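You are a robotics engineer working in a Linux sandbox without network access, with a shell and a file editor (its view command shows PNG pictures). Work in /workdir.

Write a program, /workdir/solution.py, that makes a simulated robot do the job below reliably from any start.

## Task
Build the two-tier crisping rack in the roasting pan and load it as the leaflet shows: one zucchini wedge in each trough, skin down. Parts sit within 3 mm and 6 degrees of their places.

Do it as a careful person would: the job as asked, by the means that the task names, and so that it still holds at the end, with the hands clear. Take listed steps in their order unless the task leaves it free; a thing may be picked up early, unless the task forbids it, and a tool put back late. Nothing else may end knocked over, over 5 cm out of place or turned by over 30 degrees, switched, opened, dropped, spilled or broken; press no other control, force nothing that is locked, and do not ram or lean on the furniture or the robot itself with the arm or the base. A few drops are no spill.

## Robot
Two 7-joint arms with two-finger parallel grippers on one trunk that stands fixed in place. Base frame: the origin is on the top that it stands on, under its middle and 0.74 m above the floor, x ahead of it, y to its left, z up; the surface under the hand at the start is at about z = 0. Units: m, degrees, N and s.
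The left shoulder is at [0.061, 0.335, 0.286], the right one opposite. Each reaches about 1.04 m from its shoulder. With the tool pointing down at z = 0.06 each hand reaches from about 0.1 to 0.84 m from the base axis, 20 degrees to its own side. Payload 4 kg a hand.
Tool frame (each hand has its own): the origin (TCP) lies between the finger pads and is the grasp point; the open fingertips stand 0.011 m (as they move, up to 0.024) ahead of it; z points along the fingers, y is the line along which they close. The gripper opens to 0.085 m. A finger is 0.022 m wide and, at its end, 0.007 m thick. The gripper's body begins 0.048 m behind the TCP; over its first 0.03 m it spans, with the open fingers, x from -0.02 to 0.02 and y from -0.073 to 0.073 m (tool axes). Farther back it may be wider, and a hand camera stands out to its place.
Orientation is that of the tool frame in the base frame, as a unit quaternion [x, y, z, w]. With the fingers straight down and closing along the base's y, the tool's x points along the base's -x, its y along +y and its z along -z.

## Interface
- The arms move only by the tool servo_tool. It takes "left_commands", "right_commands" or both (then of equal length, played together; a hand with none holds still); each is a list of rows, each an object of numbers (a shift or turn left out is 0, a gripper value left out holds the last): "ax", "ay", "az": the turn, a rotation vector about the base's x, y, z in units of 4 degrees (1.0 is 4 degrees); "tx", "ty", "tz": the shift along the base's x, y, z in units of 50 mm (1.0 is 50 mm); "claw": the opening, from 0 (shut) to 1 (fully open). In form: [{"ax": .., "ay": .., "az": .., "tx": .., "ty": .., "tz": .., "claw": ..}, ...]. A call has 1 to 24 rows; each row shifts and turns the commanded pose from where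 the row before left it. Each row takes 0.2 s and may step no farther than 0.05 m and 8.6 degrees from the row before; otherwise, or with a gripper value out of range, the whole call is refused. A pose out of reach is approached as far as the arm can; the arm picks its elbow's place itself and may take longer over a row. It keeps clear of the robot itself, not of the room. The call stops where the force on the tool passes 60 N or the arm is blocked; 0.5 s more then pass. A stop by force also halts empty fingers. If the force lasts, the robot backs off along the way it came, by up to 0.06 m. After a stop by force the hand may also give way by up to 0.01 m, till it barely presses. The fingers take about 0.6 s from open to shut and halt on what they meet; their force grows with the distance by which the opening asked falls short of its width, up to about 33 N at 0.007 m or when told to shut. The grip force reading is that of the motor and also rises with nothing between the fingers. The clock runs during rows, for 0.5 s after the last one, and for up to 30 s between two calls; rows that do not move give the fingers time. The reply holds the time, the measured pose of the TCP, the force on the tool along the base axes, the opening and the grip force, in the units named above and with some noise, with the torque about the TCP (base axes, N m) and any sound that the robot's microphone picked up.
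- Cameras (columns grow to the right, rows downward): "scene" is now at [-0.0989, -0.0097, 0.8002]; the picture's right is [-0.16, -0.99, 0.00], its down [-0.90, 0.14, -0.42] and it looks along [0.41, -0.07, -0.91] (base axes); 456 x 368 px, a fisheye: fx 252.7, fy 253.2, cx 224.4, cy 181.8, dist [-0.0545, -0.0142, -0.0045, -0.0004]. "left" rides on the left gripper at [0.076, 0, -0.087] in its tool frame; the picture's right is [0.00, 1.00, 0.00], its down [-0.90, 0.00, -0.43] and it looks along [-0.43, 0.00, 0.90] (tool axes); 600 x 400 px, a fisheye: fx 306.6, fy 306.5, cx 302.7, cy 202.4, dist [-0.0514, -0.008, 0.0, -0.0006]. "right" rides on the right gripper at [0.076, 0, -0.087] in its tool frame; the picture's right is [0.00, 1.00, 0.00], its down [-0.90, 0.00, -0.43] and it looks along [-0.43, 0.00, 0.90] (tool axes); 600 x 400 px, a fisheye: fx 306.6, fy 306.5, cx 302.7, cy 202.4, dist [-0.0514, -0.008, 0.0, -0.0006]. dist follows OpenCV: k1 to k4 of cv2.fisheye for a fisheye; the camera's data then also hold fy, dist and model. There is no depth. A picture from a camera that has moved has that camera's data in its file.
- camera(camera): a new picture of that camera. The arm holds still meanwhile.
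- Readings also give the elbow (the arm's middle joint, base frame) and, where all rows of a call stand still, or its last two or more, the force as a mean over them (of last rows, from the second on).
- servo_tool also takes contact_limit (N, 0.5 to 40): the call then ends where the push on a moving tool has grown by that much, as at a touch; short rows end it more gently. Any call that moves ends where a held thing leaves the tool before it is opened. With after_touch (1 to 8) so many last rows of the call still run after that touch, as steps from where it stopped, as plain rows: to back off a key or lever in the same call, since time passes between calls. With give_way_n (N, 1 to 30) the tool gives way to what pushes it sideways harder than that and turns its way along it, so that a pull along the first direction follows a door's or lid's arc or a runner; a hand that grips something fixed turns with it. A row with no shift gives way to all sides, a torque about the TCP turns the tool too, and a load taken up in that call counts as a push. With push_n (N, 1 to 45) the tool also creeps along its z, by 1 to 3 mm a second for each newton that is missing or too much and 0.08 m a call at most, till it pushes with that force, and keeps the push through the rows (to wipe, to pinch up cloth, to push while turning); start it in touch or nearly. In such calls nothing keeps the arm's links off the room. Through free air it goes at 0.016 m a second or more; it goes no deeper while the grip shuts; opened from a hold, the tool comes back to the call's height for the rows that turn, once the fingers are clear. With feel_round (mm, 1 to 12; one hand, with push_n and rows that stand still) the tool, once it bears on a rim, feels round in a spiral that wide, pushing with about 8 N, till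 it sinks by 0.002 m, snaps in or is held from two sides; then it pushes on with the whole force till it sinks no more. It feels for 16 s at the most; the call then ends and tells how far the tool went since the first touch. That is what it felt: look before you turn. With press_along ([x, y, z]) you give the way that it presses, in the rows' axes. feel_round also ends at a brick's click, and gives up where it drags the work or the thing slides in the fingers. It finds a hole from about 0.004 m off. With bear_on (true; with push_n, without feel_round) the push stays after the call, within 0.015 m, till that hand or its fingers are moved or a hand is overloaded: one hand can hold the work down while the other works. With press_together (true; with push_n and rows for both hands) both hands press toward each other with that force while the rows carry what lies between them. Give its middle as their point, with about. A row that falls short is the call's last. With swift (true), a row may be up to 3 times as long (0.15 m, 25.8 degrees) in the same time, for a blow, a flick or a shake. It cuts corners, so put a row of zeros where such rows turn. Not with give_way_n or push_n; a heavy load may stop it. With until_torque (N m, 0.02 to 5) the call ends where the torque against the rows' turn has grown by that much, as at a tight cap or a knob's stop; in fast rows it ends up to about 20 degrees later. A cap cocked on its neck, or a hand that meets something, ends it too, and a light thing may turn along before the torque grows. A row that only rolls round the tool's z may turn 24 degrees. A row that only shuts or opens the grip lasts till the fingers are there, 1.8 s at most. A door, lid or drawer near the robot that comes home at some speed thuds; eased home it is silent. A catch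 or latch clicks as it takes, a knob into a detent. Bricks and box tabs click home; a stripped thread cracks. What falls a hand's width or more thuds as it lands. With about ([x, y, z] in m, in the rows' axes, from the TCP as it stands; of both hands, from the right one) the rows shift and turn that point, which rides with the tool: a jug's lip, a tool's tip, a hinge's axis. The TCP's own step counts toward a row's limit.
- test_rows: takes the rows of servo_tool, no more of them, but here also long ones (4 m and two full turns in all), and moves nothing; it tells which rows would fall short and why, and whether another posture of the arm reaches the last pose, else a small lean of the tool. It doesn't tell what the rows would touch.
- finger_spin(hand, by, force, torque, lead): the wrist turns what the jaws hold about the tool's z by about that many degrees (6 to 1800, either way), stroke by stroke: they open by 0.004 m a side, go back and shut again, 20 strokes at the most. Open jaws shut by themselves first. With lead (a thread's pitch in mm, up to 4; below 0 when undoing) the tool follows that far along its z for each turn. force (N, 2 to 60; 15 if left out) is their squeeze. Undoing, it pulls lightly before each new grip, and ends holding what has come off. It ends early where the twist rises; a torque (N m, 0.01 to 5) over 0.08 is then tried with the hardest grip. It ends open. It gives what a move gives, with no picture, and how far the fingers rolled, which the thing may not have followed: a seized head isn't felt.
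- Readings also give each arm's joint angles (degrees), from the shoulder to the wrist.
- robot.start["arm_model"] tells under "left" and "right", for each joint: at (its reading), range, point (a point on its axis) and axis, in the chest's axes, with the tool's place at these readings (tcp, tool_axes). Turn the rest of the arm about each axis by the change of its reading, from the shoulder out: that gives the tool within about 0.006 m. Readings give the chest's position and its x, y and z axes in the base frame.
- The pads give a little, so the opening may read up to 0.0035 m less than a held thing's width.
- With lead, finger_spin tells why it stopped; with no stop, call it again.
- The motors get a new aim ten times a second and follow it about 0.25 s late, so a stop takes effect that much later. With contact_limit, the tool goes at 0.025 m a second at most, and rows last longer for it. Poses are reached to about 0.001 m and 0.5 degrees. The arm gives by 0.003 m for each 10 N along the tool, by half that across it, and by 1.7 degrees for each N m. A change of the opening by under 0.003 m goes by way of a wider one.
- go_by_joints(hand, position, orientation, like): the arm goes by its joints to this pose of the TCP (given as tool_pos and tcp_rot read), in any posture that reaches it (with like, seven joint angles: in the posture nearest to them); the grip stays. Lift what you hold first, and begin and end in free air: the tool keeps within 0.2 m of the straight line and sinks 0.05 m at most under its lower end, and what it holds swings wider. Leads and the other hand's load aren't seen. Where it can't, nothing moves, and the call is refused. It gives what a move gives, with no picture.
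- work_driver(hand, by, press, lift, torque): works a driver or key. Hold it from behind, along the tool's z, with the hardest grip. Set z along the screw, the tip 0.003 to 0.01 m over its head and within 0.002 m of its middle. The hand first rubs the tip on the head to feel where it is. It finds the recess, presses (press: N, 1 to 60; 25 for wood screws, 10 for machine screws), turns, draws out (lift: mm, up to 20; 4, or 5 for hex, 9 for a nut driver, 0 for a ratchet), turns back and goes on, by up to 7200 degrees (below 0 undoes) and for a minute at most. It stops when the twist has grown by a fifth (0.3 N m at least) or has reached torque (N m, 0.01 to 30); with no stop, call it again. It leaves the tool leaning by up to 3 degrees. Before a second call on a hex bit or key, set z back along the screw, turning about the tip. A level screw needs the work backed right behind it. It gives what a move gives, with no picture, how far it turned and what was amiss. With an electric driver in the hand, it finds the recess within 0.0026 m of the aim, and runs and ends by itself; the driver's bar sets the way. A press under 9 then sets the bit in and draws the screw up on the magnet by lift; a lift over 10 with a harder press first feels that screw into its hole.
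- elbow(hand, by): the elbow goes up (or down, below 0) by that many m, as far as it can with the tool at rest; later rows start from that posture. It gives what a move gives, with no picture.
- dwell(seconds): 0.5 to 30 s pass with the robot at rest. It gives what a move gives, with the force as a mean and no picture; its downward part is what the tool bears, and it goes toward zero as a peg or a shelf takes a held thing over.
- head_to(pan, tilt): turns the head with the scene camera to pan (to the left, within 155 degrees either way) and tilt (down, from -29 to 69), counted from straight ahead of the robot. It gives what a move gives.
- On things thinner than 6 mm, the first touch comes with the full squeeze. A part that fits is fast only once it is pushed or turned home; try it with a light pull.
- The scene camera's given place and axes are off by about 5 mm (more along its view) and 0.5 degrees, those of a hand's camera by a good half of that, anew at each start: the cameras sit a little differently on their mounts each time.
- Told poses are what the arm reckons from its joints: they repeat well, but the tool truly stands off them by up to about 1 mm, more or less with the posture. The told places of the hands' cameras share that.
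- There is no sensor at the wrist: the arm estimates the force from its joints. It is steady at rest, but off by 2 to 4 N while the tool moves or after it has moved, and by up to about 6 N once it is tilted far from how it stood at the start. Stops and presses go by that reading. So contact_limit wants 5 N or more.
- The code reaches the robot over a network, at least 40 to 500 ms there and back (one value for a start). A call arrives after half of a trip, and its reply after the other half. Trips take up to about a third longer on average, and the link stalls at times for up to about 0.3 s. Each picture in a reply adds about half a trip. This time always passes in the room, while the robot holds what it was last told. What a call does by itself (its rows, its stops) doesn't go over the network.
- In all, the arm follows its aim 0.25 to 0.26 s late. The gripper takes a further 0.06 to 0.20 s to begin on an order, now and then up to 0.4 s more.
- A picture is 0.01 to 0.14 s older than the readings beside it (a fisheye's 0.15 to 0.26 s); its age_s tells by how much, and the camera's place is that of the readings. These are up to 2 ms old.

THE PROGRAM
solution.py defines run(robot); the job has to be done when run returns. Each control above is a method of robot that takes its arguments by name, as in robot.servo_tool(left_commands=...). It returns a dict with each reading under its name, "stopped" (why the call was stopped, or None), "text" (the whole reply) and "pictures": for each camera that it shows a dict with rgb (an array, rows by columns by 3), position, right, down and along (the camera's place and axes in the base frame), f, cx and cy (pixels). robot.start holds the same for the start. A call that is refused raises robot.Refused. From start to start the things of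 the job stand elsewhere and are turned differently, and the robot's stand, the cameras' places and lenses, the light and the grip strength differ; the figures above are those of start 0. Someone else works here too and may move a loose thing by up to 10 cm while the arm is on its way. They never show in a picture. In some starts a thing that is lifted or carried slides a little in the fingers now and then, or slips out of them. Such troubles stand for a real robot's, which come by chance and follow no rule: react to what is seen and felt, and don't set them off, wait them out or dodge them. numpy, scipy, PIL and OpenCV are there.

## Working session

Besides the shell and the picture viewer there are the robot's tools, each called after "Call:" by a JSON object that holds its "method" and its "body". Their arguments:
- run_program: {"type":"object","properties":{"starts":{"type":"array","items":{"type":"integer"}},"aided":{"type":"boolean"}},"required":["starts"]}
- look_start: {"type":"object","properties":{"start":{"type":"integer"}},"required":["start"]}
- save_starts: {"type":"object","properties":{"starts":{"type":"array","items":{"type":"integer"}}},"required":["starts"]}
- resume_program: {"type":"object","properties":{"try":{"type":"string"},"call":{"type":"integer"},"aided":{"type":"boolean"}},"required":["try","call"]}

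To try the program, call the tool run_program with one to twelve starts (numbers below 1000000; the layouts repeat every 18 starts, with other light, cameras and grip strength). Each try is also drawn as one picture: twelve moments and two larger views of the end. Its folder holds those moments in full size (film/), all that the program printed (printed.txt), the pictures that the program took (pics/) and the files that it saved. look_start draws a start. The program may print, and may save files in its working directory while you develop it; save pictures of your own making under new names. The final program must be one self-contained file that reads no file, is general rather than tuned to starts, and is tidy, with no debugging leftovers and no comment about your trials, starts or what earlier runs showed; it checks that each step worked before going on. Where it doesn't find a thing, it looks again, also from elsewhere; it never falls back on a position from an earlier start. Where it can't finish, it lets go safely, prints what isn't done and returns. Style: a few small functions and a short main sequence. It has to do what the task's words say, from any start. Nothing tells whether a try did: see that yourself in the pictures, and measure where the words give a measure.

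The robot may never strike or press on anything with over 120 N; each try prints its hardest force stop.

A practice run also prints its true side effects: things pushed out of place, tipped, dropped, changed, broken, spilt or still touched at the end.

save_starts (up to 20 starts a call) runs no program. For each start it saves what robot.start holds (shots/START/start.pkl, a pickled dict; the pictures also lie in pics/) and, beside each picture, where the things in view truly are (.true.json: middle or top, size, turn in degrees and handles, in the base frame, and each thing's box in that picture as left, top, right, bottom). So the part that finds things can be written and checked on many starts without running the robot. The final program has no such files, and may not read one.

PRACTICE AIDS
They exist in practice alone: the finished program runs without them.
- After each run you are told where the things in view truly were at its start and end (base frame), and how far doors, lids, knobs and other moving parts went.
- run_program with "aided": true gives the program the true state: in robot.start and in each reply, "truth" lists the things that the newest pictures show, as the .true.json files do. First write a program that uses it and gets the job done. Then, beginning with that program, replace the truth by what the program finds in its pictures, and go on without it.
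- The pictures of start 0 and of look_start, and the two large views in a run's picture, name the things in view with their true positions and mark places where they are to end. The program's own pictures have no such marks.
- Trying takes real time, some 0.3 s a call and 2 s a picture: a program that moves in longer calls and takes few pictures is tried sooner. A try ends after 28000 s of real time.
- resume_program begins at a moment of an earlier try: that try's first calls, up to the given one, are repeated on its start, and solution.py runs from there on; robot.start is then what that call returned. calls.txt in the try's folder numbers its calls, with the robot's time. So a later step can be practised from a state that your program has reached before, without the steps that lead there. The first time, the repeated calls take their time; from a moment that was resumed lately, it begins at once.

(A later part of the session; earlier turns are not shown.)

```bash
cd /workdir && ls && wc -l src/*.py && cat mk.sh && cat src/i_job.py
```

```text
P.npy
ba0.py
cL0.npy
cR0.npy
cal.pkl
cands.pkl
cands2.pkl
cells.pkl
col.py
dbg_head.py
dbg_tail.py
dev.py
e1.py
e2.py
e3.py
e4.py
e5.py
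e_1.py
e_2.py
e_3.py
ed.py
insp.pkl
kin.py
lay.pkl
lib0.py
lib1.py
mk.sh
mot0.py
pics
pv.py
rs.py
runs
shots
solution.py
src
src_v1
src_v2
src_v3
src_v4
start0
t1.py
t10.py
t11.py
t12.py
t13.py
t14.py
t15.py
t16.py
t17.py
t18.py
t19.py
t2.py
t20.py
t21.py
t22.py
t23.py
t24.py
t25.py
t26.py
t27.py
t28.py
t29.py
t3.py
t30.py
t31.py
t32.py
t4.py
t40.py
t41.py
t42.py
t43.py
t44.py
t45.py
t46.py
t47.py
t48.py
t49.py
t5.py
t50.py
t51.py
t52.py
t53.py
t54.py
t55.py
t56.py
t6.py
t60.py
t61.py
t62.py
t63.py
t64.py
t65.py
t66.py
t67.py
t68.py
t69.py
t7.py
t70.py
t71.py
t72.py
t73.py
t74.py
t75.py
t76.py
t8.py
t9.py
v
vis0.py
viz.py
x1.py
x10.py
x11.py
x12.py
x2.py
x4.py
x5.py
x6.py
x7.py
x8.py
x9.py
xrel.py
  190 src/a_geom.py
  140 src/b_view.py
  140 src/c_models.py
   66 src/d_find.py
  148 src/e_scene.py
  129 src/f_arm.py
  280 src/g_plan.py
  193 src/h_cell.py
  318 src/i_job.py
 1604 total
#!/bin/bash
cd /workdir; cat src/[a-z]_*.py > solution.py; [ "$1" = final ] || cat dbg_tail.py $1 >> solution.py; python3 -c "import ast;ast.parse(open('solution.py').read())" && wc -l solution.py


# ---------------------------------------------------------------- moving one part

IN_HAND = {"tray": (0.003, 0.0005, 0.003, 1, 3, 0.4), "post": None, "wedge": (0.003, 0.0005, 0.003, 0, 3, 0.4)}
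OVERTRAVEL = {"tray": 0.004, "post": 0.016, "wedge": 0}
SEATED = {"tray": (0.002, 0.002, 0.0007, 0.3, 0.3, 1), "wedge": (0.003, 0.001, 0.0007, 5, 1, 2)}
CARRY_HEIGHT = 0.135
PLACE_HOVER = 0.04


def find_again(cell, part, views):
    if not cell.update(part, views):
        cell.doubts.append(part.pose)
        raise Trouble(f"the {part.model.name} is not where it was")


def approach(cell, arm, part, grip, aim):
    """Comes to hover over a part and measures it on the way; aim() tells where the tool is to go."""
    cell.park(but=arm)
    arm.rise()
    arm.go(overhead(arm.hand, shift(z=grip.hover) @ aim() @ shift(z=-0.08), TRAVEL_HEIGHT))
    arm.grip(FULL_OPENING)
    views = [arm.look()]
    for thing in cell.things:
        reach = {PLATTER.name: 0.2, WEDGE.name: 0.11, POST.name: 0.11}.get(thing.model.name, 0)
        if thing is not part and not thing.base and apart(thing.pose, part.pose) < reach:
            cell.update(thing, views)
    find_again(cell, part, views)
    arm.grip(grip.opening)
    arm.slide(shift(z=grip.hover) @ aim())
    find_again(cell, part, views + [arm.look()])
    tool = aim()
    arm.slide(shift(z=grip.hover - 0.005) @ tool)
    return tool


def check_held(cell, arm, part, views=()):
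    name = part.model.name
    if abs(arm.opening - GRIPS[name].width) > 0.003 or (views and not cell.update(part, views, IN_HAND[name])):
        raise Trouble(f"the {name} slipped in the fingers")


def close_on(cell, arm, part, tool):
    cell.failed_picks.append(tool)
    if arm.lower(tool, 0.002) > 0.003:
        raise Trouble(f"the fingers landed on something beside the {part.model.name}")
    arm.grip(GRIPS[part.model.name].squeeze)
    if arm.opening < 0.003:
        cell.doubts.append(part.pose)
    check_held(cell, arm, part)


def pick_up(cell, move):
    """Takes the part, choosing the grip anew with each closer look; returns the move as it then stands."""
    arm, part = move.arm, move.part

    def aim():
        nonlocal move
        like = move.turned @ move.grasp
        move = plan(cell, [arm], [part], [move.seat], like)
        if not move.arm:
            cell.failed_picks.append(like)
            raise Trouble(f"there is no room to take the {part.model.name}")
        return move.turned @ move.grasp

    close_on(cell, arm, part, approach(cell, arm, part, GRIPS[part.model.name], aim))
    part.put(move.turned, arm)
    arm.taken = part, move.turned, arm.pose
    arm.rise(CARRY_HEIGHT + arm.pose[2, 3] - lowest(part.balls()))
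    check_held(cell, arm, part)
    cell.failed_picks.pop()
    return move


def carry(arm, part, tool):
    """Brings a held part to high above the tool pose and a little behind it, where the camera sees past it."""
    height = CARRY_HEIGHT + tool[2, 3] - lowest(moved(tool @ part.local, part.model.balls))
    arm.rise(height)
    arm.sweep(overhead(arm.hand, tool @ shift(x=-0.04), height))


def set_down(cell, move):
    """Carries the part to its seat, measuring both on the way, and lets go once it is down."""
    arm, part, seat = move.arm, move.part, move.seat
    guide = seat.base and (cell.pan if seat.model is TRAY else seat.base.part)

    def tool():
        return seat.tool(move.placed @ inv(part.local))

    def measure(views):
        check_held(cell, arm, part, views[-1:])
        if guide and not cell.update(guide, views):
            raise Trouble(f"the {guide.model.name} is not where it was")
        if effort(cell, arm, tool(), GRIPS[part.model.name].release, cell.obstacles(arm, [part]), 0.003) == np.inf:
            raise Trouble(f"the {part.model.name} has slid too far in the fingers")

    carry(arm, part, tool())
    views = [arm.look()]
    measure(views)
    for _ in range(3):
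        arm.slide(seat.above(tool(), PLACE_HOVER))
        measure(views + [arm.look()])
        arm.slide(seat.above(tool(), PLACE_HOVER - 0.005))
        if arm.lower(tool(), OVERTRAVEL[part.model.name]) < 0.003:
            break
        arm.withdraw(seat.above(arm.pose, 0.02))
    else:
        raise Trouble(f"the {part.model.name} would not go into its place")
    arm.grip(GRIPS[part.model.name].release)
    seat.take(part, seat.pose)
    arm.taken = None
    arm.withdraw(seat.above(arm.pose, 0.07))


def check_seated(cell, seat, views):
    if not (socket_filled(views, seat.part.pose) if seat.model is POST else
            cell.update(seat.part, views, SEATED[seat.model.name], 2 if seat.model is TRAY else 1)):
        cell.vacate(seat)
        raise Trouble(f"the {seat.name} is not in its place")


def transfer(cell, move):
    move = pick_up(cell, move)
    set_down(cell, move)
    if move.seat.base:
        move.arm.grip(FULL_OPENING)
        views = [move.arm.look()]
        if move.seat.model is not TRAY:
            cell.update(move.seat.base.part, views)
        check_seated(cell, move.seat, views)


def push(cell, shove):
    """Slides a part where it lies: by its handle or end, astride its ridge or from behind."""
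    arm, part, grip = shove.arm, shove.part, shove.grip
    tool = approach(cell, arm, part, grip, lambda: squared(cell, part) @ shove.grasp)
    start = squared(cell, part)
    if arm.lower(tool, 0.001) > 0.005:
        raise Trouble(f"the fingers landed on something beside the {part.model.name}")
    if arm.stopped:
        arm.slide(shift(z=0.0015) @ arm.pose)
    arm.grip(grip.squeeze)
    end = shift(z=arm.pose[2, 3] - tool[2, 3]) @ start @ shove.way @ shove.grasp
    raised = at_height(arm.pose, end[2, 3])
    arm.follow(steps(arm.pose, raised, 0.002) + steps(raised, end, 0.002, 2), contact_limit=10)
    arm.home_in(end)
    arm.grip(grip.release)
    part.put(start @ shove.way, part.base)
    arm.withdraw(shift(z=0.07) @ arm.pose)
    part.shoves += 1
    cell.cloth_dragged += (part.pose - start)[:2, 3] * (part.in_cloth > STUCK_IN_CLOTH)
    arm.grip(FULL_OPENING)
    find_again(cell, part, [arm.look()])


def put_back(cell, arm, part, origin, tool):
    """Returns a held part to where it was taken from, the same way up if the hand has room for that."""
    if effort(cell, arm, origin @ inv(part.local), GRIPS[part.model.name].release, cell.obstacles(arm, [part]), 0.003) < np.inf:
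        tool = origin @ inv(part.local)
    carry(arm, part, tool)
    arm.slide(shift(z=0.06) @ tool)
    arm.lower(tool, 0.003)


def pin_cloth(helper, pin):
    """Presses the cloth down with both fingertips and keeps it so."""
    helper.grip(PIN_OPENING)
    helper.go(overhead(helper.hand, pin @ shift(z=-0.2), TRAVEL_HEIGHT))
    helper.slide(pin @ shift(z=-0.08))
    helper.follow(steps(helper.pose, pin, 0.004), contact_limit=10)
    helper.servo([{}] * 8, push_n=12, bear_on=True)
    helper.check_at(pin, 0.025)


def push_cloth_back(cell, helper, part):
    """Lets the fingers that held the cloth down push it back, if it has been dragged far."""
    start = at_height(helper.pose, PLATTER_RIM + 0.008 + fingertip(PIN_OPENING))
    end = shift(*-1.2 * cell.cloth_dragged) @ start
    if apart(start, end) > 0.07 and effort(cell, helper, end, PIN_OPENING, cell.obstacles(helper, [part, cell.cloth])) < np.inf:
        helper.follow(steps(helper.pose, start, 0.008) + steps(start, end, 0.008), contact_limit=15)
        cell.cloth_dragged = np.zeros(2)


def draw_out(cell, draw):
    """Pulls a stuck wedge out of the cloth and lays it on a bare spot."""
    arm, helper, part, grip = draw.arm, draw.helper, draw.part, GRIPS["wedge"]
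    cost, spot, S = best_place(cell, arm, list(cell.bare_spots(part)), draw.grasp, cell.obstacles(arm, [part]))
    if cost == np.inf:
        raise Trouble("there is no room to lay the wedge down")
    close_on(cell, arm, part, approach(cell, arm, part, grip, lambda: footprint(part) @ draw.grasp))
    start = footprint(part)
    pin_cloth(helper, start @ draw.pin)
    part.put(start, arm)
    for way in PULL:
        arm.slide(start @ way @ draw.grasp, 0.003)
    arm.taken = part, spot.pose @ S, spot.pose @ S @ draw.grasp
    push_cloth_back(cell, helper, part)
    helper.withdraw(helper.pose @ shift(z=-0.12))
    cell.park(but=arm)
    check_held(cell, arm, part)
    put_back(cell, arm, *arm.taken)
    arm.grip(grip.opening)
    part.put(spot.pose @ S, None)
    arm.taken, part.in_cloth = None, 0.0


def let_go(cell):
    """Empties both hands and lifts them clear."""
    for arm in cell.arms:
        if arm.taken and arm.opening > GRIPS[arm.taken[0].model.name].squeeze + 0.001:
            put_back(cell, arm, *arm.taken)
        arm.grip(min(arm.opening + 0.006, FULL_OPENING))
        arm.taken, cell.things = None, [thing for thing in cell.things if thing.base is not arm]
        arm.rise()


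# ---------------------------------------------------------------- the job

MOST_SETBACKS, MOST_MOVES, MOST_CORRECTIONS = 5, 40, 4
GOOD_FIT = {"tray": 0.5, "post": 1, "wedge": 0.72}
ACTIONS = {Move: transfer, Shove: push, Draw: draw_out}


def choose_inspector(cell):
    """The arm, and its turn over the pan, that best sees both tiers."""
    def cost(choice):
        arm, yaw = choice
        return sum(effort(cell, arm, T, FULL_OPENING, cell.obstacles(arm, []))
                   for (seat,) in cell.stages[::3] for T in inspection_poses(seat, yaw))

    return min(product(cell.arms, (0, 180)), key=cost)


def inspection_poses(seat, yaw):
    return [seat.ideal @ pointing_down((0, y, 0.16), yaw) for y in (-0.115, 0.115)]


def inspect(cell):
    """Measures the topmost tray and its load against the pan.

    The upper tray hides the pan's rim, so it is measured by the same arm against the pan as that arm saw it before."""
    seats = cell.top_seats()
    known = cell.gauge is not None and apart(cell.gauge, cell.pan.pose) < 0.005 and angle_between(cell.gauge, cell.pan.pose) < 2
    if not known:
        cell.inspector = choose_inspector(cell)
    arm, yaw = cell.inspector
    tools, views = inspection_poses(seats[0], yaw), []
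    cell.park(but=arm)
    arm.rise()
    arm.grip(FULL_OPENING)
    arm.go(overhead(arm.hand, tools[0], TRAVEL_HEIGHT))
    for T in tools:
        arm.slide(T)
        views.append(arm.look())
    if known and seats[0].base.part is not cell.pan:
        cell.pan.put(cell.gauge, None)
    else:
        find_again(cell, cell.pan, views)
        cell.gauge = cell.pan.pose
    for seat in seats:
        check_seated(cell, seat, sorted(views, key=lambda view: -apart(view.camera, seat.pose)))


def straighten(cell):
    """Corrects the seated parts that are in view till all sit well; an empty tray that can't be shoved is to be set anew."""
    corrections = Counter()
    while cell.top_seats():
        inspect(cell)
        poor = [seat for seat in cell.top_seats()
                if seat.misfit() > GOOD_FIT[seat.model.name] and corrections[seat] < MOST_CORRECTIONS]
        if not poor:
            return
        seat = poor[0]
        shove = plan_correction(cell, seat, corrections[seat])
        corrections[seat] += 1
        if shove.cost < np.inf:
            push(cell, shove)
        elif seat.model is TRAY and seat.misfit() > 1 and len(cell.top_seats()) == 1:
            return cell.vacate(seat)


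def build(cell):
    cell.survey()
    straighten(cell)
    for _ in range(MOST_MOVES):
        seats = cell.next_seats()
        if not seats:
            return
        step = plan_next(cell, seats)
        ACTIONS[type(step)](cell, step)
        if all(seat.part for seat in seats):
            straighten(cell)
    raise Trouble("the rack is taking too many moves")


def attempt(step, cell):
    try:
        step(cell)
    except Trouble as trouble:
        print(f"Setback: {trouble}.")
        return False
    return True


def report(cell):
    undone = [f"{seat.name} {'out of place' if seat.part else 'missing'}" for seat in cell.seats
              if not seat.part or seat.misfit() > 1]
    print("Not done: " + "; ".join(undone) + "." if undone else "The rack is built and loaded.")


def run(robot):
    cell, setbacks = Cell(robot), Counter()
    while max(setbacks.values(), default=0) < MOST_SETBACKS and not attempt(build, cell):
        attempt(let_go, cell)
        setbacks[sum(seat.part is not None for seat in cell.seats)] += 1
    attempt(Cell.park, cell)
    report(cell)
```

Call:
{"method": "resume_program", "body": {"try": "039_start10", "call": 246, "aided": true}}

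```text
start 10: the program ran to its end; ended at 2412 s after 1389 calls; force stops 0; side effects: none; picture: runs/041_start10/film.png
truly, at the start (base frame, m): roasting pan middle [0.302, 0.285, 0.012], turned -90.0 degrees; trough tray middle [0.28, -0.05, 0.036], turned -90.0 degrees; zucchini wedge middle [0.184, 0.706, 0.025], turned -129.0 degrees; zucchini wedge middle [0.155, 0.585, 0.015], turned 159.0 degrees; zucchini wedge middle [0.257, 0.601, 0.028], turned 86.0 degrees; zucchini wedge middle [0.29, 0.514, 0.028], turned 71.0 degrees; trough tray middle [0.418, -0.05, 0.036], turned -90.0 degrees; zucchini wedge middle [0.419, 0.743, 0.015], turned -29.0 degrees; zucchini wedge middle [0.383, 0.599, 0.028], turned -94.0 degrees; zucchini wedge middle [0.446, 0.285, 0.015], turned 69.0 degrees; zucchini wedge middle [0.292, 0.752, 0.024], turned 178.0 degrees; rack post middle [0.095, -0.115, 0.037], turned -35.0 degrees; rack post middle [0.168, 0.132, 0.037], turned -171.0 degrees; rack post middle [0.103, -0.178, 0.037], turned -1.0 degrees; rack post middle [0.138, -0.176, 0.037], turned -155.0 degrees; orange t-shirt middle [0.281, 0.836, 0.032], its own corners (two of the hem, then the upper outer ends) [[0.359, 0.84, 0.001], [0.288, 0.832, 0.001], [0.232, 0.934, 0.001], [0.34, 0.757, 0.001]], the middle of its top edge [0.199, 0.86, 0.005], 20% lying open
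truly, at the end (base frame, m): roasting pan middle [0.302, 0.285, 0.012], turned -90.0 degrees; trough tray middle [0.302, 0.285, 0.09], turned -91.0 degrees; zucchini wedge middle [0.301, 0.25, 0.026], turned -91.0 degrees; zucchini wedge middle [0.246, 0.497, 0.008], turned -68.0 degrees; trough tray middle [0.303, 0.285, 0.028], turned -91.0 degrees; zucchini wedge middle [0.435, 0.877, 0.008], turned 119.0 degrees; zucchini wedge middle [0.301, 0.198, 0.026], turned -91.0 degrees; zucchini wedge middle [0.3, 0.196, 0.088], turned 89.0 degrees; zucchini wedge middle [0.304, 0.373, 0.088], turned 89.0 degrees; rack post middle [0.349, 0.164, 0.043], turned -32.0 degrees; rack post middle [0.253, 0.166, 0.043], turned -170.0 degrees; rack post middle [0.353, 0.404, 0.043], turned 56.0 degrees; rack post middle [0.257, 0.406, 0.043], turned 54.0 degrees; red napkin middle [0.298, -0.318, 0.02], its own corners [[0.263, -0.262, 0.001], [0.216, -0.331, 0.003], [0.271, -0.399, 0.016], [0.41, -0.234, 0.024]], 24% lying open; draining platter middle [0.317, 0.709, 0.008], turned -93.0 degrees; orange t-shirt middle [0.28, 0.884, 0.022], its own corners (two of the hem, then the upper outer ends) [[0.363, 0.927, 0.002], [0.293, 0.926, 0.002], [0.207, 1.003, 0.001], [0.329, 0.811, 0.009]], the middle of its top edge [0.216, 0.881, 0.007], 26% lying open
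Setback: there is no room to lay the wedge down.
Setback: the wedge is not where it was.
Setback: the wedge is not where it was.
Setback: the left hand did not get there: stopped in row 5 (left hand): the held thing left the tool; the commanded pose is now the measured one.
Setback: the left hand did not get there: stopped in row 15 (left hand): the held thing left the tool; the commanded pose is now the measured one.
Setback: no wedge can be taken.
Setback: no wedge can be taken.
Setback: no wedge can be taken.
Setback: no wedge can be taken.
Setback: no wedge can be taken.
Not done: wedge on the upper tray missing; wedge on the upper tray missing.
```

```bash
cd /workdir && cat src/a_geom.py src/b_view.py src/c_models.py
```

```text
"""Builds the two-tier crisping rack in the roasting pan and loads it with zucchini wedges."""
from collections import Counter, namedtuple
from contextlib import contextmanager
from copy import copy
from functools import lru_cache, partial
from itertools import islice, permutations, product

import cv2
import numpy as np
from scipy.spatial.distance import cdist
from scipy.spatial.transform import Rotation

# ---------------------------------------------------------------- poses (4 x 4, m, degrees)

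X, Y, Z = np.eye(3)
SIGNS = (-1, 1)


def turn(vector):
    return cv2.Rodrigues(np.asarray(vector, float))[0]


def rot(axis, degrees):
    return turn(axis * np.radians(degrees))


def pose(R=np.eye(3), p=(0, 0, 0)):
    T = np.eye(4)
    T[:3, :3], T[:3, 3] = R, p
    return T


def shift(x=0, y=0, z=0):
    return pose(p=(x, y, z))


def upright(p, yaw):
    return pose(rot(Z, yaw), p)


def apply(T, points):
    return np.asarray(points, float) @ T[:3, :3].T + T[:3, 3]


def inv(T):
    return np.linalg.inv(T)


def yaw_of(T):
    return np.degrees(np.arctan2(T[1, 0], T[0, 0]))


def tilt_of(T):
    """The angle between a frame's z axis and the vertical line."""
    return np.degrees(np.arccos(min(abs(T[2, 2]), 1)))


def rotation_between(A, B):
    return np.degrees(Rotation.from_matrix(B[:3, :3] @ A[:3, :3].T).as_rotvec())


def angle_between(A, B):
    return np.degrees(np.arccos(np.clip(((A[:3, :3] * B[:3, :3]).sum() - 1) / 2, -1, 1)))


def between(A, B, share):
    return pose(turn(np.radians(rotation_between(A, B)) * share) @ A[:3, :3], A[:3, 3] + (B - A)[:3, 3] * share)


def at_height(T, z):
    return shift(z=z - T[2, 3]) @ T


def apart(A, B):
    return np.linalg.norm(A[:2, 3] - B[:2, 3])


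def unit(v):
    return v / (np.linalg.norm(v, axis=-1, keepdims=True) + 1e-12)


def chain(a, b, radius, count):
    """Balls (x, y, z, radius) in a row from a to b."""
    return np.c_[np.linspace(a, b, count), np.full(count, radius)]


def moved(T, balls):
    return np.c_[apply(T, balls[:, :3]), balls[:, 3]]


def lowest(balls):
    return (balls[:, 2] - balls[:, 3]).min()


def clearance(balls, others, rise=0.0):
    """The least gap between two sets of balls while the first is raised by up to rise."""
    others = others[((others[:, :2] > balls[:, :2].min(0) - 0.12) & (others[:, :2] < balls[:, :2].max(0) + 0.12)).all(1)]
    above = np.maximum(abs(balls[:, 2, None] + rise / 2 - others[:, 2]) - rise / 2, 0)
    gaps = np.sqrt(cdist(balls[:, :2], others[:, :2], "sqeuclidean") + above ** 2) - balls[:, 3, None] - others[:, 3]
    return gaps.min(initial=0.1)


# ---------------------------------------------------------------- the robot's body

SIDE = {"left": 1, "right": -1}
UPPER_ARM, FOREARM, WRIST_TO_TCP = 0.4208, 0.3143, 0.3095
FULL_OPENING = 0.085
HAND_CAMERA = np.array([0.076, 0, -0.087])
MAST = np.r_[chain((0, 0, 0), (0, 0, 0.11), 0.047, 6), chain((0, 0, 0.14), (-0.1, 0, 0.8), 0.04, 20)]


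def shoulder(hand):
    return np.array([0.06, 0.33 * SIDE[hand], 0.286])


def arm_base(hand):
    return np.r_[chain(shoulder(hand) * [1, 1, 0], shoulder(hand), 0.05, 12), [(*shoulder(hand), 0.07)]]


def solve_arm(hand, tool):
    """Swing, lift, bend and three wrist angles of the elbow-up posture."""
    d = tool[:3, 3] - WRIST_TO_TCP * tool[:3, 2] - shoulder(hand)
    bend = np.arccos(np.clip((d @ d - UPPER_ARM ** 2 - FOREARM ** 2) / (2 * UPPER_ARM * FOREARM), -1, 1))
    lift = np.arctan2(np.hypot(*d[:2]), d[2]) - np.arctan2(FOREARM * np.sin(bend), UPPER_ARM + FOREARM * np.cos(bend))
    swing = np.arctan2(d[1], d[0])
    M = (turn(Z * swing) @ turn(Y * (lift + bend))).T @ tool[:3, :3] * [-1, -1, 1]
    wrist = np.arctan2(M[1, 2], M[0, 2]), np.arccos(np.clip(M[2, 2], -1, 1)), np.arctan2(M[2, 1], -M[2, 0])
    return np.degrees([swing, lift, bend, *wrist])


def arm_at(hand, q):
    """The tool's pose and balls along both links for these angles."""
    upper = rot(Z, q[0]) @ rot(Y, q[1])
    fore = upper @ rot(Y, q[2])
    R = fore @ rot(Z, q[3]) @ rot(Y, q[4]) @ rot(Z, q[5] + 180)
    elbow = shoulder(hand) + UPPER_ARM * upper[:, 2]
    wrist = elbow + FOREARM * fore[:, 2]
    links = np.r_[chain(shoulder(hand), elbow, 0.058, 9)[1:], chain(elbow, wrist, 0.05, 8)]
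    return pose(R, wrist + WRIST_TO_TCP * R[:, 2]), links


def joint_margin(q):
    return np.minimum(q - (-120, -45, 14, -110, 12, -162), (120, 105, 143, 110, 112, 162) - q).min()


def pointing_down(p, yaw, lean=0):
    """A tool pose; at yaw 0 the camera is on the far side, and a lean above 0 lowers it."""
    return pose(rot(Z, yaw) @ rot(Y, lean) @ np.diag([1.0, -1, -1]), p)


def fingertip(opening):
    """How far the fingertips stand ahead of the TCP."""
    return np.sqrt(0.0575 ** 2 - (opening / 2 - 0.0057) ** 2) - 0.033


@lru_cache
def finger_balls(opening):
    y, z = opening / 2, fingertip(opening)
    return np.vstack([chain((-0.0075, s * (y + 0.0035), z - 0.0035), (0.0075, s * (y + 0.0035), z - 0.0035), 0.0035, 4)
                      for s in SIGNS] +
                     [chain((x, s * (y + 0.0065), z - 0.0125), (x, s * (y + 0.0065), z - 0.035), 0.0068, 4)
                      for s in SIGNS for x in (-0.0055, 0.0055)])


@lru_cache
def hand_balls(opening):
    """The linkage, the gripper's body, the camera and the wrist, in the tool frame."""
    y, z = opening / 2, fingertip(opening)
    balls = [chain((0, 0, -0.085), (0, 0, -0.28), 0.044, 8), chain((-0.04, 0, -0.085), (-0.04, 0, -0.11), 0.02, 2),
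             chain((0.04, 0, -0.112), (0.08, 0, -0.098), 0.02, 3), chain((0.055, -0.035, -0.16), (0.055, 0.035, -0.16), 0.022, 4)]
    for s, x in product(SIGNS, (-0.009, 0.009)):
        balls += [chain((x, s * (y + 0.025), z - 0.051), (x, s * 0.062, z - 0.095), 0.008, 6),
                  chain((x * 1.3, s * (y + 0.008), z - 0.044), (x * 1.3, s * 0.0132, -0.077), 0.008, 6)]
    return np.vstack(balls)


def body_balls(hand, tool, opening=FULL_OPENING):
    return np.r_[moved(tool, hand_balls(opening)), arm_at(hand, solve_arm(hand, tool))[1]]


def overhead(hand, T, z):
    """The pose at this height, moved aside as far as the arm's reach and the other arm's column need."""
    column = chain(shoulder(hand) * [1, -1, 0], shoulder(hand) * [1, -1, 2.5], 0.06, 24)
    for x in np.arange(0, 0.15, 0.01):
        raised = shift(x) @ at_height(T, z)
        d = apply(raised, -WRIST_TO_TCP * Z) - shoulder(hand)
        raised = shift(*unit(d[:2]) * min(np.sqrt(0.725 ** 2 - d[2] ** 2) - np.hypot(*d[:2]), 0)) @ raised
        if clearance(body_balls(hand, raised), column) > 0.02:
            break
    return raised
# ---------------------------------------------------------------- pictures and model fitting

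CLOTH_RED, WEDGE_GREEN, MAT_BLUE = 16, 20, 10


def camera_pose(picture):
    axes = np.array([picture[k] for k in ("right", "down", "along")]).T
    return pose(Rotation.from_matrix(axes).as_matrix(), picture["position"])


class View:
    """One fisheye picture with its camera's pose, its colour channels and a mask of the usable pixels."""

    def __init__(self, picture, camera, gain=1.0):
        self.camera = camera
        self.focal, self.centre = np.array([picture["f"], picture["fy"]]), np.array([picture["cx"], picture["cy"]])
        self.lens = np.r_[np.array(picture["dist"])[::-1], 1]
        self.colour = cv2.GaussianBlur(np.float32(picture["rgb"] * gain), (0, 0), 0.7)
        r, g, b = cv2.split(self.colour)
        self.grey = (r + g + b) / 3
        self.green = 2 * g - r - b
        self.red = 100 * (r - g) / (r + g + 10)
        self.cold = b - r
        self.blue = 100 * (b - r) / (b + r + 10)
        self.tint = np.minimum(abs(self.blue), 25)
        height, width = g.shape
        self.clear = np.zeros(g.shape, np.float32)
        cv2.circle(self.clear, (width // 2, height // 2), int(0.49 * width), 1, -1)
        self.clear[:3] = self.clear[-3:] = 0

    def hide(self, balls):
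        local = apply(inv(self.camera), balls[:, :3])
        distance = np.linalg.norm(local, axis=1)
        ahead = (local[:, 2] > 0.2 * distance) & (distance > 2 * balls[:, 3])
        for (u, v), radius in zip(self.project(balls[ahead, :3]), self.focal[0] * (balls[:, 3] / distance)[ahead]):
            cv2.circle(self.clear, (int(u), int(v)), int(radius) + 5, 0, -1)

    def without(self, things):
        """The same view with these things masked."""
        view = copy(self)
        view.clear = self.clear.copy()
        for thing in things:
            balls = thing.balls()
            outline = self.project(balls[:, None, :3] + balls[:, None, 3:] * np.r_[np.eye(3), -np.eye(3)])
            cv2.fillConvexPoly(view.clear, cv2.convexHull(np.int32(outline.reshape(-1, 2))), 0)
        return view

    def without_cloth(self):
        view = copy(self)
        view.clear = self.clear * (cv2.erode(self.red, np.ones((7, 7), np.uint8)) < CLOTH_RED)
        return view

    def project(self, points):
        local = (points - self.camera[:3, 3]) @ self.camera[:3, :3]
        off = np.hypot(local[..., 0], local[..., 1]) + 1e-12
        angle = np.minimum(np.arctan2(off, local[..., 2]), 1.4)
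        return local[..., :2] * (angle * np.polyval(self.lens, angle ** 2) / off)[..., None] * self.focal + self.centre


def sample(image, uv):
    return cv2.remap(image, uv.astype(np.float32), None, cv2.INTER_LINEAR)


def coverage(views, points, channel, least):
    """For each point, the share of the views that show this much of a colour there."""
    pixels = [view.project(points)[None] for view in views]
    seen = np.vstack([sample(view.clear, uv) > 0.99 for view, uv in zip(views, pixels)])
    shown = np.vstack([sample(getattr(view, channel), uv) > least for view, uv in zip(views, pixels)])
    return (seen & shown).sum(0) / np.maximum(seen.sum(0), 1)


def line(a, b, outward, count):
    """Edge points as rows of place, tangent and outward direction."""
    a, b = np.array(a, float), np.array(b, float)
    places = a + np.outer((np.arange(count) + 0.5) / count, b - a)
    return np.c_[places, np.tile(np.r_[unit(b - a), outward], (count, 1))]


def ring(centre, radius, count, start=0, end=360):
    a = np.radians(start + (end - start) * (np.arange(count) + 0.5) / count)
    outward = np.c_[np.cos(a), np.sin(a), 0 * a]
    return np.c_[centre + radius * outward, np.cross(Z, outward), outward]


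def find_edges(view, model, T, reach):
    """Looks across each model edge, reach pixels either way, for the picture's edge."""
    edges = model.edges(apply(inv(T), view.camera[:3, 3]))
    uv = view.project(apply(T, edges[:, :3]))
    seen = sample(view.clear, uv[None])[0] > 0.99
    if seen.sum() < 4:
        return None
    edges, uv = edges[seen], uv[seen]
    along, outward = (view.project(apply(T, edges[:, :3] + 1e-4 * edges[:, k:k + 3])) - uv for k in (3, 6))
    along = unit(along)
    normal = along[:, ::-1] * [1, -1]
    normal *= np.where((normal * outward).sum(1) < 0, -1, 1)[:, None]
    steps = np.arange(-reach - 1, reach + 1.1, 0.5)
    grid = uv[:, None] + steps[:, None] * normal[:, None]
    profile = sum(sample(getattr(view, model.channel), grid + k * along[:, None]) for k in (-1.2, 0, 1.2)) / 3
    slope = profile[:, 2:] - profile[:, :-2]
    strength = np.linalg.norm(slope, axis=2) if slope.ndim == 3 else model.sign * slope
    before, here, after = strength[:, :-2], strength[:, 1:-1], strength[:, 2:]
    merit = np.sqrt(np.maximum(here, 0)) * (here >= before) * (here > after) * np.exp(-0.5 * (steps[2:-2] / reach) ** 2)
    best = np.arange(len(uv)), merit.argmax(1)
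    offset = steps[2:-2][best[1]] + 0.25 * (before - after)[best] / np.minimum((before - 2 * here + after)[best], -1e-6)
    weight = np.clip(here[best] / model.contrast - 0.5, 0, 1) * (merit[best] > 0)
    return edges[:, :3], normal, np.where(weight > 0, offset, 0), weight


def nudge(step):
    return pose(turn(step[3:]), step[:3])


def fit(views, model, T, freedom, reaches=(12, 8, 5, 3, 2, 2)):
    """Refines a pose by the edges in these views; returns it with the share of edges that agree.

    freedom: how far the first guess may be off, along (m) and about (degrees) the model's own axes."""
    scale = np.r_[freedom[:3], np.radians(freedom[3:])]
    total, share = np.zeros(6), 0.0
    for reach in reaches:
        rows = []
        for view in views:
            found = find_edges(view, model, T, reach)
            if found is not None:
                points, normal, offset, weight = found
                across = [(view.project(apply(T @ nudge(step), points)) * normal).sum(1) for step in 1e-5 * np.eye(7, 6)]
                rows.append(np.c_[(np.array(across[:6]) - across[6]).T * scale / 1e-5, offset, weight])
        if sum(map(len, rows)) < 12:
            return T, 0.0
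        J, offset, weight = np.split(np.vstack(rows), (6, 7), axis=1)
        step = np.zeros((6, 1))
        for width in (1, 0.5, 0.3, 0.25):
            w = 0.5 * weight / (1 + ((offset - J @ step) / (width * reach)) ** 2) ** 2
            step = np.linalg.solve(J.T @ (w * J) + np.eye(6), J.T @ (w * offset) - total[:, None])
        total += step[:, 0]
        T = T @ nudge(step[:, 0] * scale)
        share = float(np.mean(weight * (abs(offset - J @ step) < 1)))
    return T, share


# ---------------------------------------------------------------- the things, each in its own frame

Model = namedtuple("Model", "edges channel sign contrast blur name freedom balls", defaults=[0.001, None, None, None])

PAN_FLOOR, PLATTER_FLOOR, PLATTER_RIM = 0.004, 0.0055, 0.015
TRAY_HEIGHT = 0.016
HANDLE_TOP = 0.048
SOCKETS = [(x, y) for x in (-0.048, 0.048) for y in (-0.12, 0.12)]
TROUGHS = (-0.036, 0.036, -0.087, 0.087)
TROUGH_FLOOR, TROUGH_DEPTH = 0.0075, 0.0055
POST_BODY, POST_LENGTH, POST_RADIUS = 0.046, 0.074, 0.0095
WEDGE_LENGTH, WEDGE_RADIUS, WEDGE_HALF_ANGLE = 0.0995, 0.029, 32.2
LEAFLET_TOP = np.array([0.125, 0, 0.265])


def pad_edges(eye):
    """The outline of the open finger pads, in the tool's axes and counted from the hand camera."""
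    edges = []
    for s in SIGNS:
        edges += [line((-0.0109, s * 0.0427, -0.018), (-0.0109, s * 0.0427, 0.007), -s * Y, 16),
                  line((-0.007, s * 0.0427, 0.0112), (0.007, s * 0.0427, 0.0112), -s * Y, 10),
                  line((0.0087, s * 0.0437, 0.0112), (0.0087, s * 0.0482, 0.0112), Z, 6),
                  line((0.0109, s * 0.0492, 0.003), (0.0109, s * 0.0492, 0.007), s * Y, 4)]
    return np.vstack(edges) - np.r_[HAND_CAMERA, np.zeros(6)]


def pan_edges(eye):
    """The rim's outline where it hides the wall; the origin is under the pan's middle, y runs along it."""
    edges = []
    for s in SIGNS:
        edges += [line((s * 0.0762, -0.13, 0.023), (s * 0.0762, 0.13, 0.023), s * X, 30),
                  line((-0.036, s * 0.1576, 0.023), (0.036, s * 0.1576, 0.023), s * Y, 14)]
        edges += [line((k * 0.046, s * 0.1433, 0.023), (k * 0.064, s * 0.1433, 0.023), s * Y, 4) for k in SIGNS]
    edges = np.vstack(edges)
    slant = ((eye - edges[:, :3]) * edges[:, 6:]).sum(1) / eye[2]
    return edges[(slant > -1) & (slant < 0.15)]


def tray_edges(eye):
    """The bright tops of sockets and rails; the origin is under the tray's middle, y runs along it."""
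    edges = [ring((x, y, TRAY_HEIGHT), radius, 16) for x, y in SOCKETS for radius in (-0.008, 0.011)]
    for s, (x, outward) in product(SIGNS, ((0.057, -X), (0.063, X))):
        edges.append(line((s * x, -0.105, TRAY_HEIGHT), (s * x, 0.105, TRAY_HEIGHT), s * outward, 16))
    return np.vstack(edges)


def handle_edges(eye):
    """The outline of a tray's red handle, in the tray's frame."""
    edges = []
    for s in SIGNS:
        z = HANDLE_TOP if s * eye[1] < 0.006 else 0.014
        edges.append(line((-0.02, s * 0.006, z), (0.02, s * 0.006, z), s * Y, 12))
        x, z = (0.026, 0.0445) if s * eye[0] < 0.04 else (0.031, 0.014)
        edges.append(line((s * x, -0.005, z), (s * x, 0.005, z), s * X, 6))
    return np.vstack(edges)


def post_edges(eye):
    """What shows of a post's outline and shoulders; the origin is its middle, z runs along it."""
    facing, bearing = np.sign(eye[2]) or 1, np.degrees(np.arctan2(eye[1], eye[0]))
    shoulder, tip = facing * Z * POST_BODY / 2, facing * Z * POST_LENGTH / 2
    edges = [ring(shoulder, POST_RADIUS, 24), ring(tip, 0.0035, 8), ring(-shoulder, POST_RADIUS, 6, bearing - 70, bearing + 70)]
    for s, (radius, start, end, count) in product(SIGNS, ((POST_RADIUS, -0.02, 0.02, 12), (0.0055, 0.025, 0.033, 3),
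                                                           (0.0055, -0.033, -0.025, 3))):
        if np.hypot(*eye[:2]) > 0.2 * abs(eye[2]):
            side = rot(Z, bearing + s * np.degrees(np.arccos(radius / np.hypot(*eye[:2])))) @ X
            edges.append(line(radius * side + start * Z, radius * side + end * Z, side, count))
    edges = np.vstack(edges)
    rays = edges[:, None, :3] + unit(eye - edges[:, :3])[:, None] * np.arange(0.001, 0.07, 0.002)[:, None]
    radius = np.select([abs(rays[..., 2]) < POST_BODY / 2, abs(rays[..., 2]) < POST_LENGTH / 2], [POST_RADIUS, 0.0055])
    return edges[(np.hypot(rays[..., 0], rays[..., 1]) > radius - 0.0003).all(1)]


def shine_edges(eye):
    """The grey stripe that a lying post mirrors upward."""
    return np.vstack([line((0, s * 0.007, -0.023), (0, s * 0.007, 0.023), s * Y, 14) for s in SIGNS] +
                     [line((0, s * 0.004, k * 0.025), (0, s * 0.003, k * 0.036), s * Y, 4) for s in SIGNS for k in SIGNS] +
                     [line((0, -0.003, k * 0.037), (0, 0.003, k * 0.037), k * Z, 3) for k in SIGNS])


def wedge_edges(eye, half_angle=WEDGE_HALF_ANGLE):
    """A wedge's outline; the origin is under its middle when the skin is down, x runs along it."""
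    a = np.radians(np.linspace(-half_angle, half_angle, 5))
    corners = np.r_[WEDGE_RADIUS * np.c_[0 * a, np.sin(a), 1 - np.cos(a)], [WEDGE_RADIUS * Z]]
    following, half = np.roll(corners, -1, axis=0), X * WEDGE_LENGTH / 2
    normals = unit(np.cross(following - corners, X))
    facing = ((eye - corners) * normals).sum(1) > 0
    edges = []
    for k, (corner, after) in enumerate(zip(corners, following)):
        if facing[k] != facing[k - 1]:
            edges.append(line(corner - half, corner + half, unit(normals[k] + normals[k - 1]), 24))
        for s in SIGNS:
            if facing[k] != (s * eye[0] > half[0]):
                edges.append(line(corner + s * half, after + s * half, unit(normals[k] + s * X), 2 if k < 4 else 6))
    return np.vstack(edges)


def platter_edges(eye):
    """The outline of the platter that the wedges are served on; its ribs run along y."""
    return np.vstack([line((s * 0.128, -0.1, 0.014), (s * 0.128, 0.1, 0.014), s * X, 30) for s in SIGNS] +
                     [line((-0.112, s * 0.116, 0.014), (0.112, s * 0.116, 0.014), s * Y, 30) for s in SIGNS])


def leaflet_edges(eye):
    """The foot of the standing leaflet; the origin is its middle, and the leaflet leans toward x."""
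    return np.vstack([line(-0.205 * Y, 0.205 * Y, -unit(LEAFLET_TOP), 40)] +
                     [line(s * 0.21 * Y, s * 0.21 * Y + LEAFLET_TOP / 3, s * Y, 10) for s in SIGNS])


def frame_balls(x, y, top, radius):
    """Balls round a rectangle's edge, inside these half sizes."""
    corners = np.array([(1, 1), (-1, 1), (-1, -1), (1, -1), (1, 1)]) * (x - radius, y - radius)
    return np.vstack([chain((*a, top - radius), (*b, top - radius), radius, int(np.hypot(*(b - a)) / radius / 1.4))
                      for a, b in zip(corners, corners[1:])])


PADS = Model(pad_edges, "grey", 1, 3)
HANDLE = Model(handle_edges, "red", -1, 3, 0.0015)
CAP = Model(lambda eye: ring(Z * POST_BODY / 2, POST_RADIUS, 24), "tint", 1, 2, 0.0015)
SOCKET = Model(lambda eye: ring(-Z * POST_BODY / 2, -0.008, 24), "grey", -1, 3)
SHINE = Model(shine_edges, "tint", 1, 2, 0.0015)
PAN = Model(pan_edges, "cold", 1, 2, 0.003, "roasting pan", (0.004, 0.004, 0, 0, 0, 2),
            np.vstack([frame_balls(0.0755, 0.144, 0.024, 0.004)] +
                      [chain((-0.036, s * 0.152, 0.018), (0.036, s * 0.152, 0.018), 0.006, 9) for s in SIGNS]))
TRAY = Model(tray_edges, "grey", -1, 3, 0.001, "tray", (0.003, 0.003, 0.002, 0.5, 0.5, 2),
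             np.r_[frame_balls(0.064, 0.131, TRAY_HEIGHT, 0.004), chain((-0.023, 0, 0.042), (0.023, 0, 0.042), 0.006, 7)])
POST = Model(post_edges, "colour", 0, 3, 0.001, "post", (0.003, 0.003, 0.002, 2, 2, 0.01),
             np.r_[chain(-0.016 * Z, 0.016 * Z, POST_RADIUS, 5), chain(-0.0315 * Z, 0.0315 * Z, 0.0055, 2)])
HELD_POST = POST._replace(edges=lambda eye: np.r_[post_edges(eye), ring(np.sign(eye[2]) * Z * POST_LENGTH / 2, 0.0035, 16)],
                          contrast=6)
WEDGE = Model(wedge_edges, "green", -1, 5, 0.0025, "wedge", (0.005, 0.004, 0.005, 6, 8, 5),
              np.vstack([chain((-0.04, 0, 0.01), (0.04, 0, 0.01), 0.01, 9)] +
                        [chain((-0.047, y, z), (0.047, y, z), 0.003, 16) for y, z in ((-0.012, 0.005), (0.012, 0.005), (0, 0.025))]))
HELD_WEDGE = WEDGE._replace(edges=partial(wedge_edges, half_angle=31.3))  # between the fingers it looks narrower
PLATTER = Model(platter_edges, "tint", 1, 2, 0.003, "platter", (0.004, 0.004, 0, 0, 0, 2),
                np.vstack([frame_balls(0.128, 0.116, PLATTER_RIM, 0.003)] +
                          [chain((x, -0.11, 0.011), (x, 0.11, 0.011), 0.002, 56) for x in (-0.09, -0.03, 0.03, 0.09)]))
LEAFLET = Model(leaflet_edges, "tint", 1, 2, 0.003, "leaflet", (0.005, 0.02, 0, 0, 0, 2),
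                np.vstack([chain((0.012, y, 0), LEAFLET_TOP + (0.012, y, -0.006), 0.012, 18) for y in np.linspace(-0.2, 0.2, 22)]))
CLOTH = Model(None, "red", -1, 3, name="cloth", balls=np.zeros((0, 4)))
```

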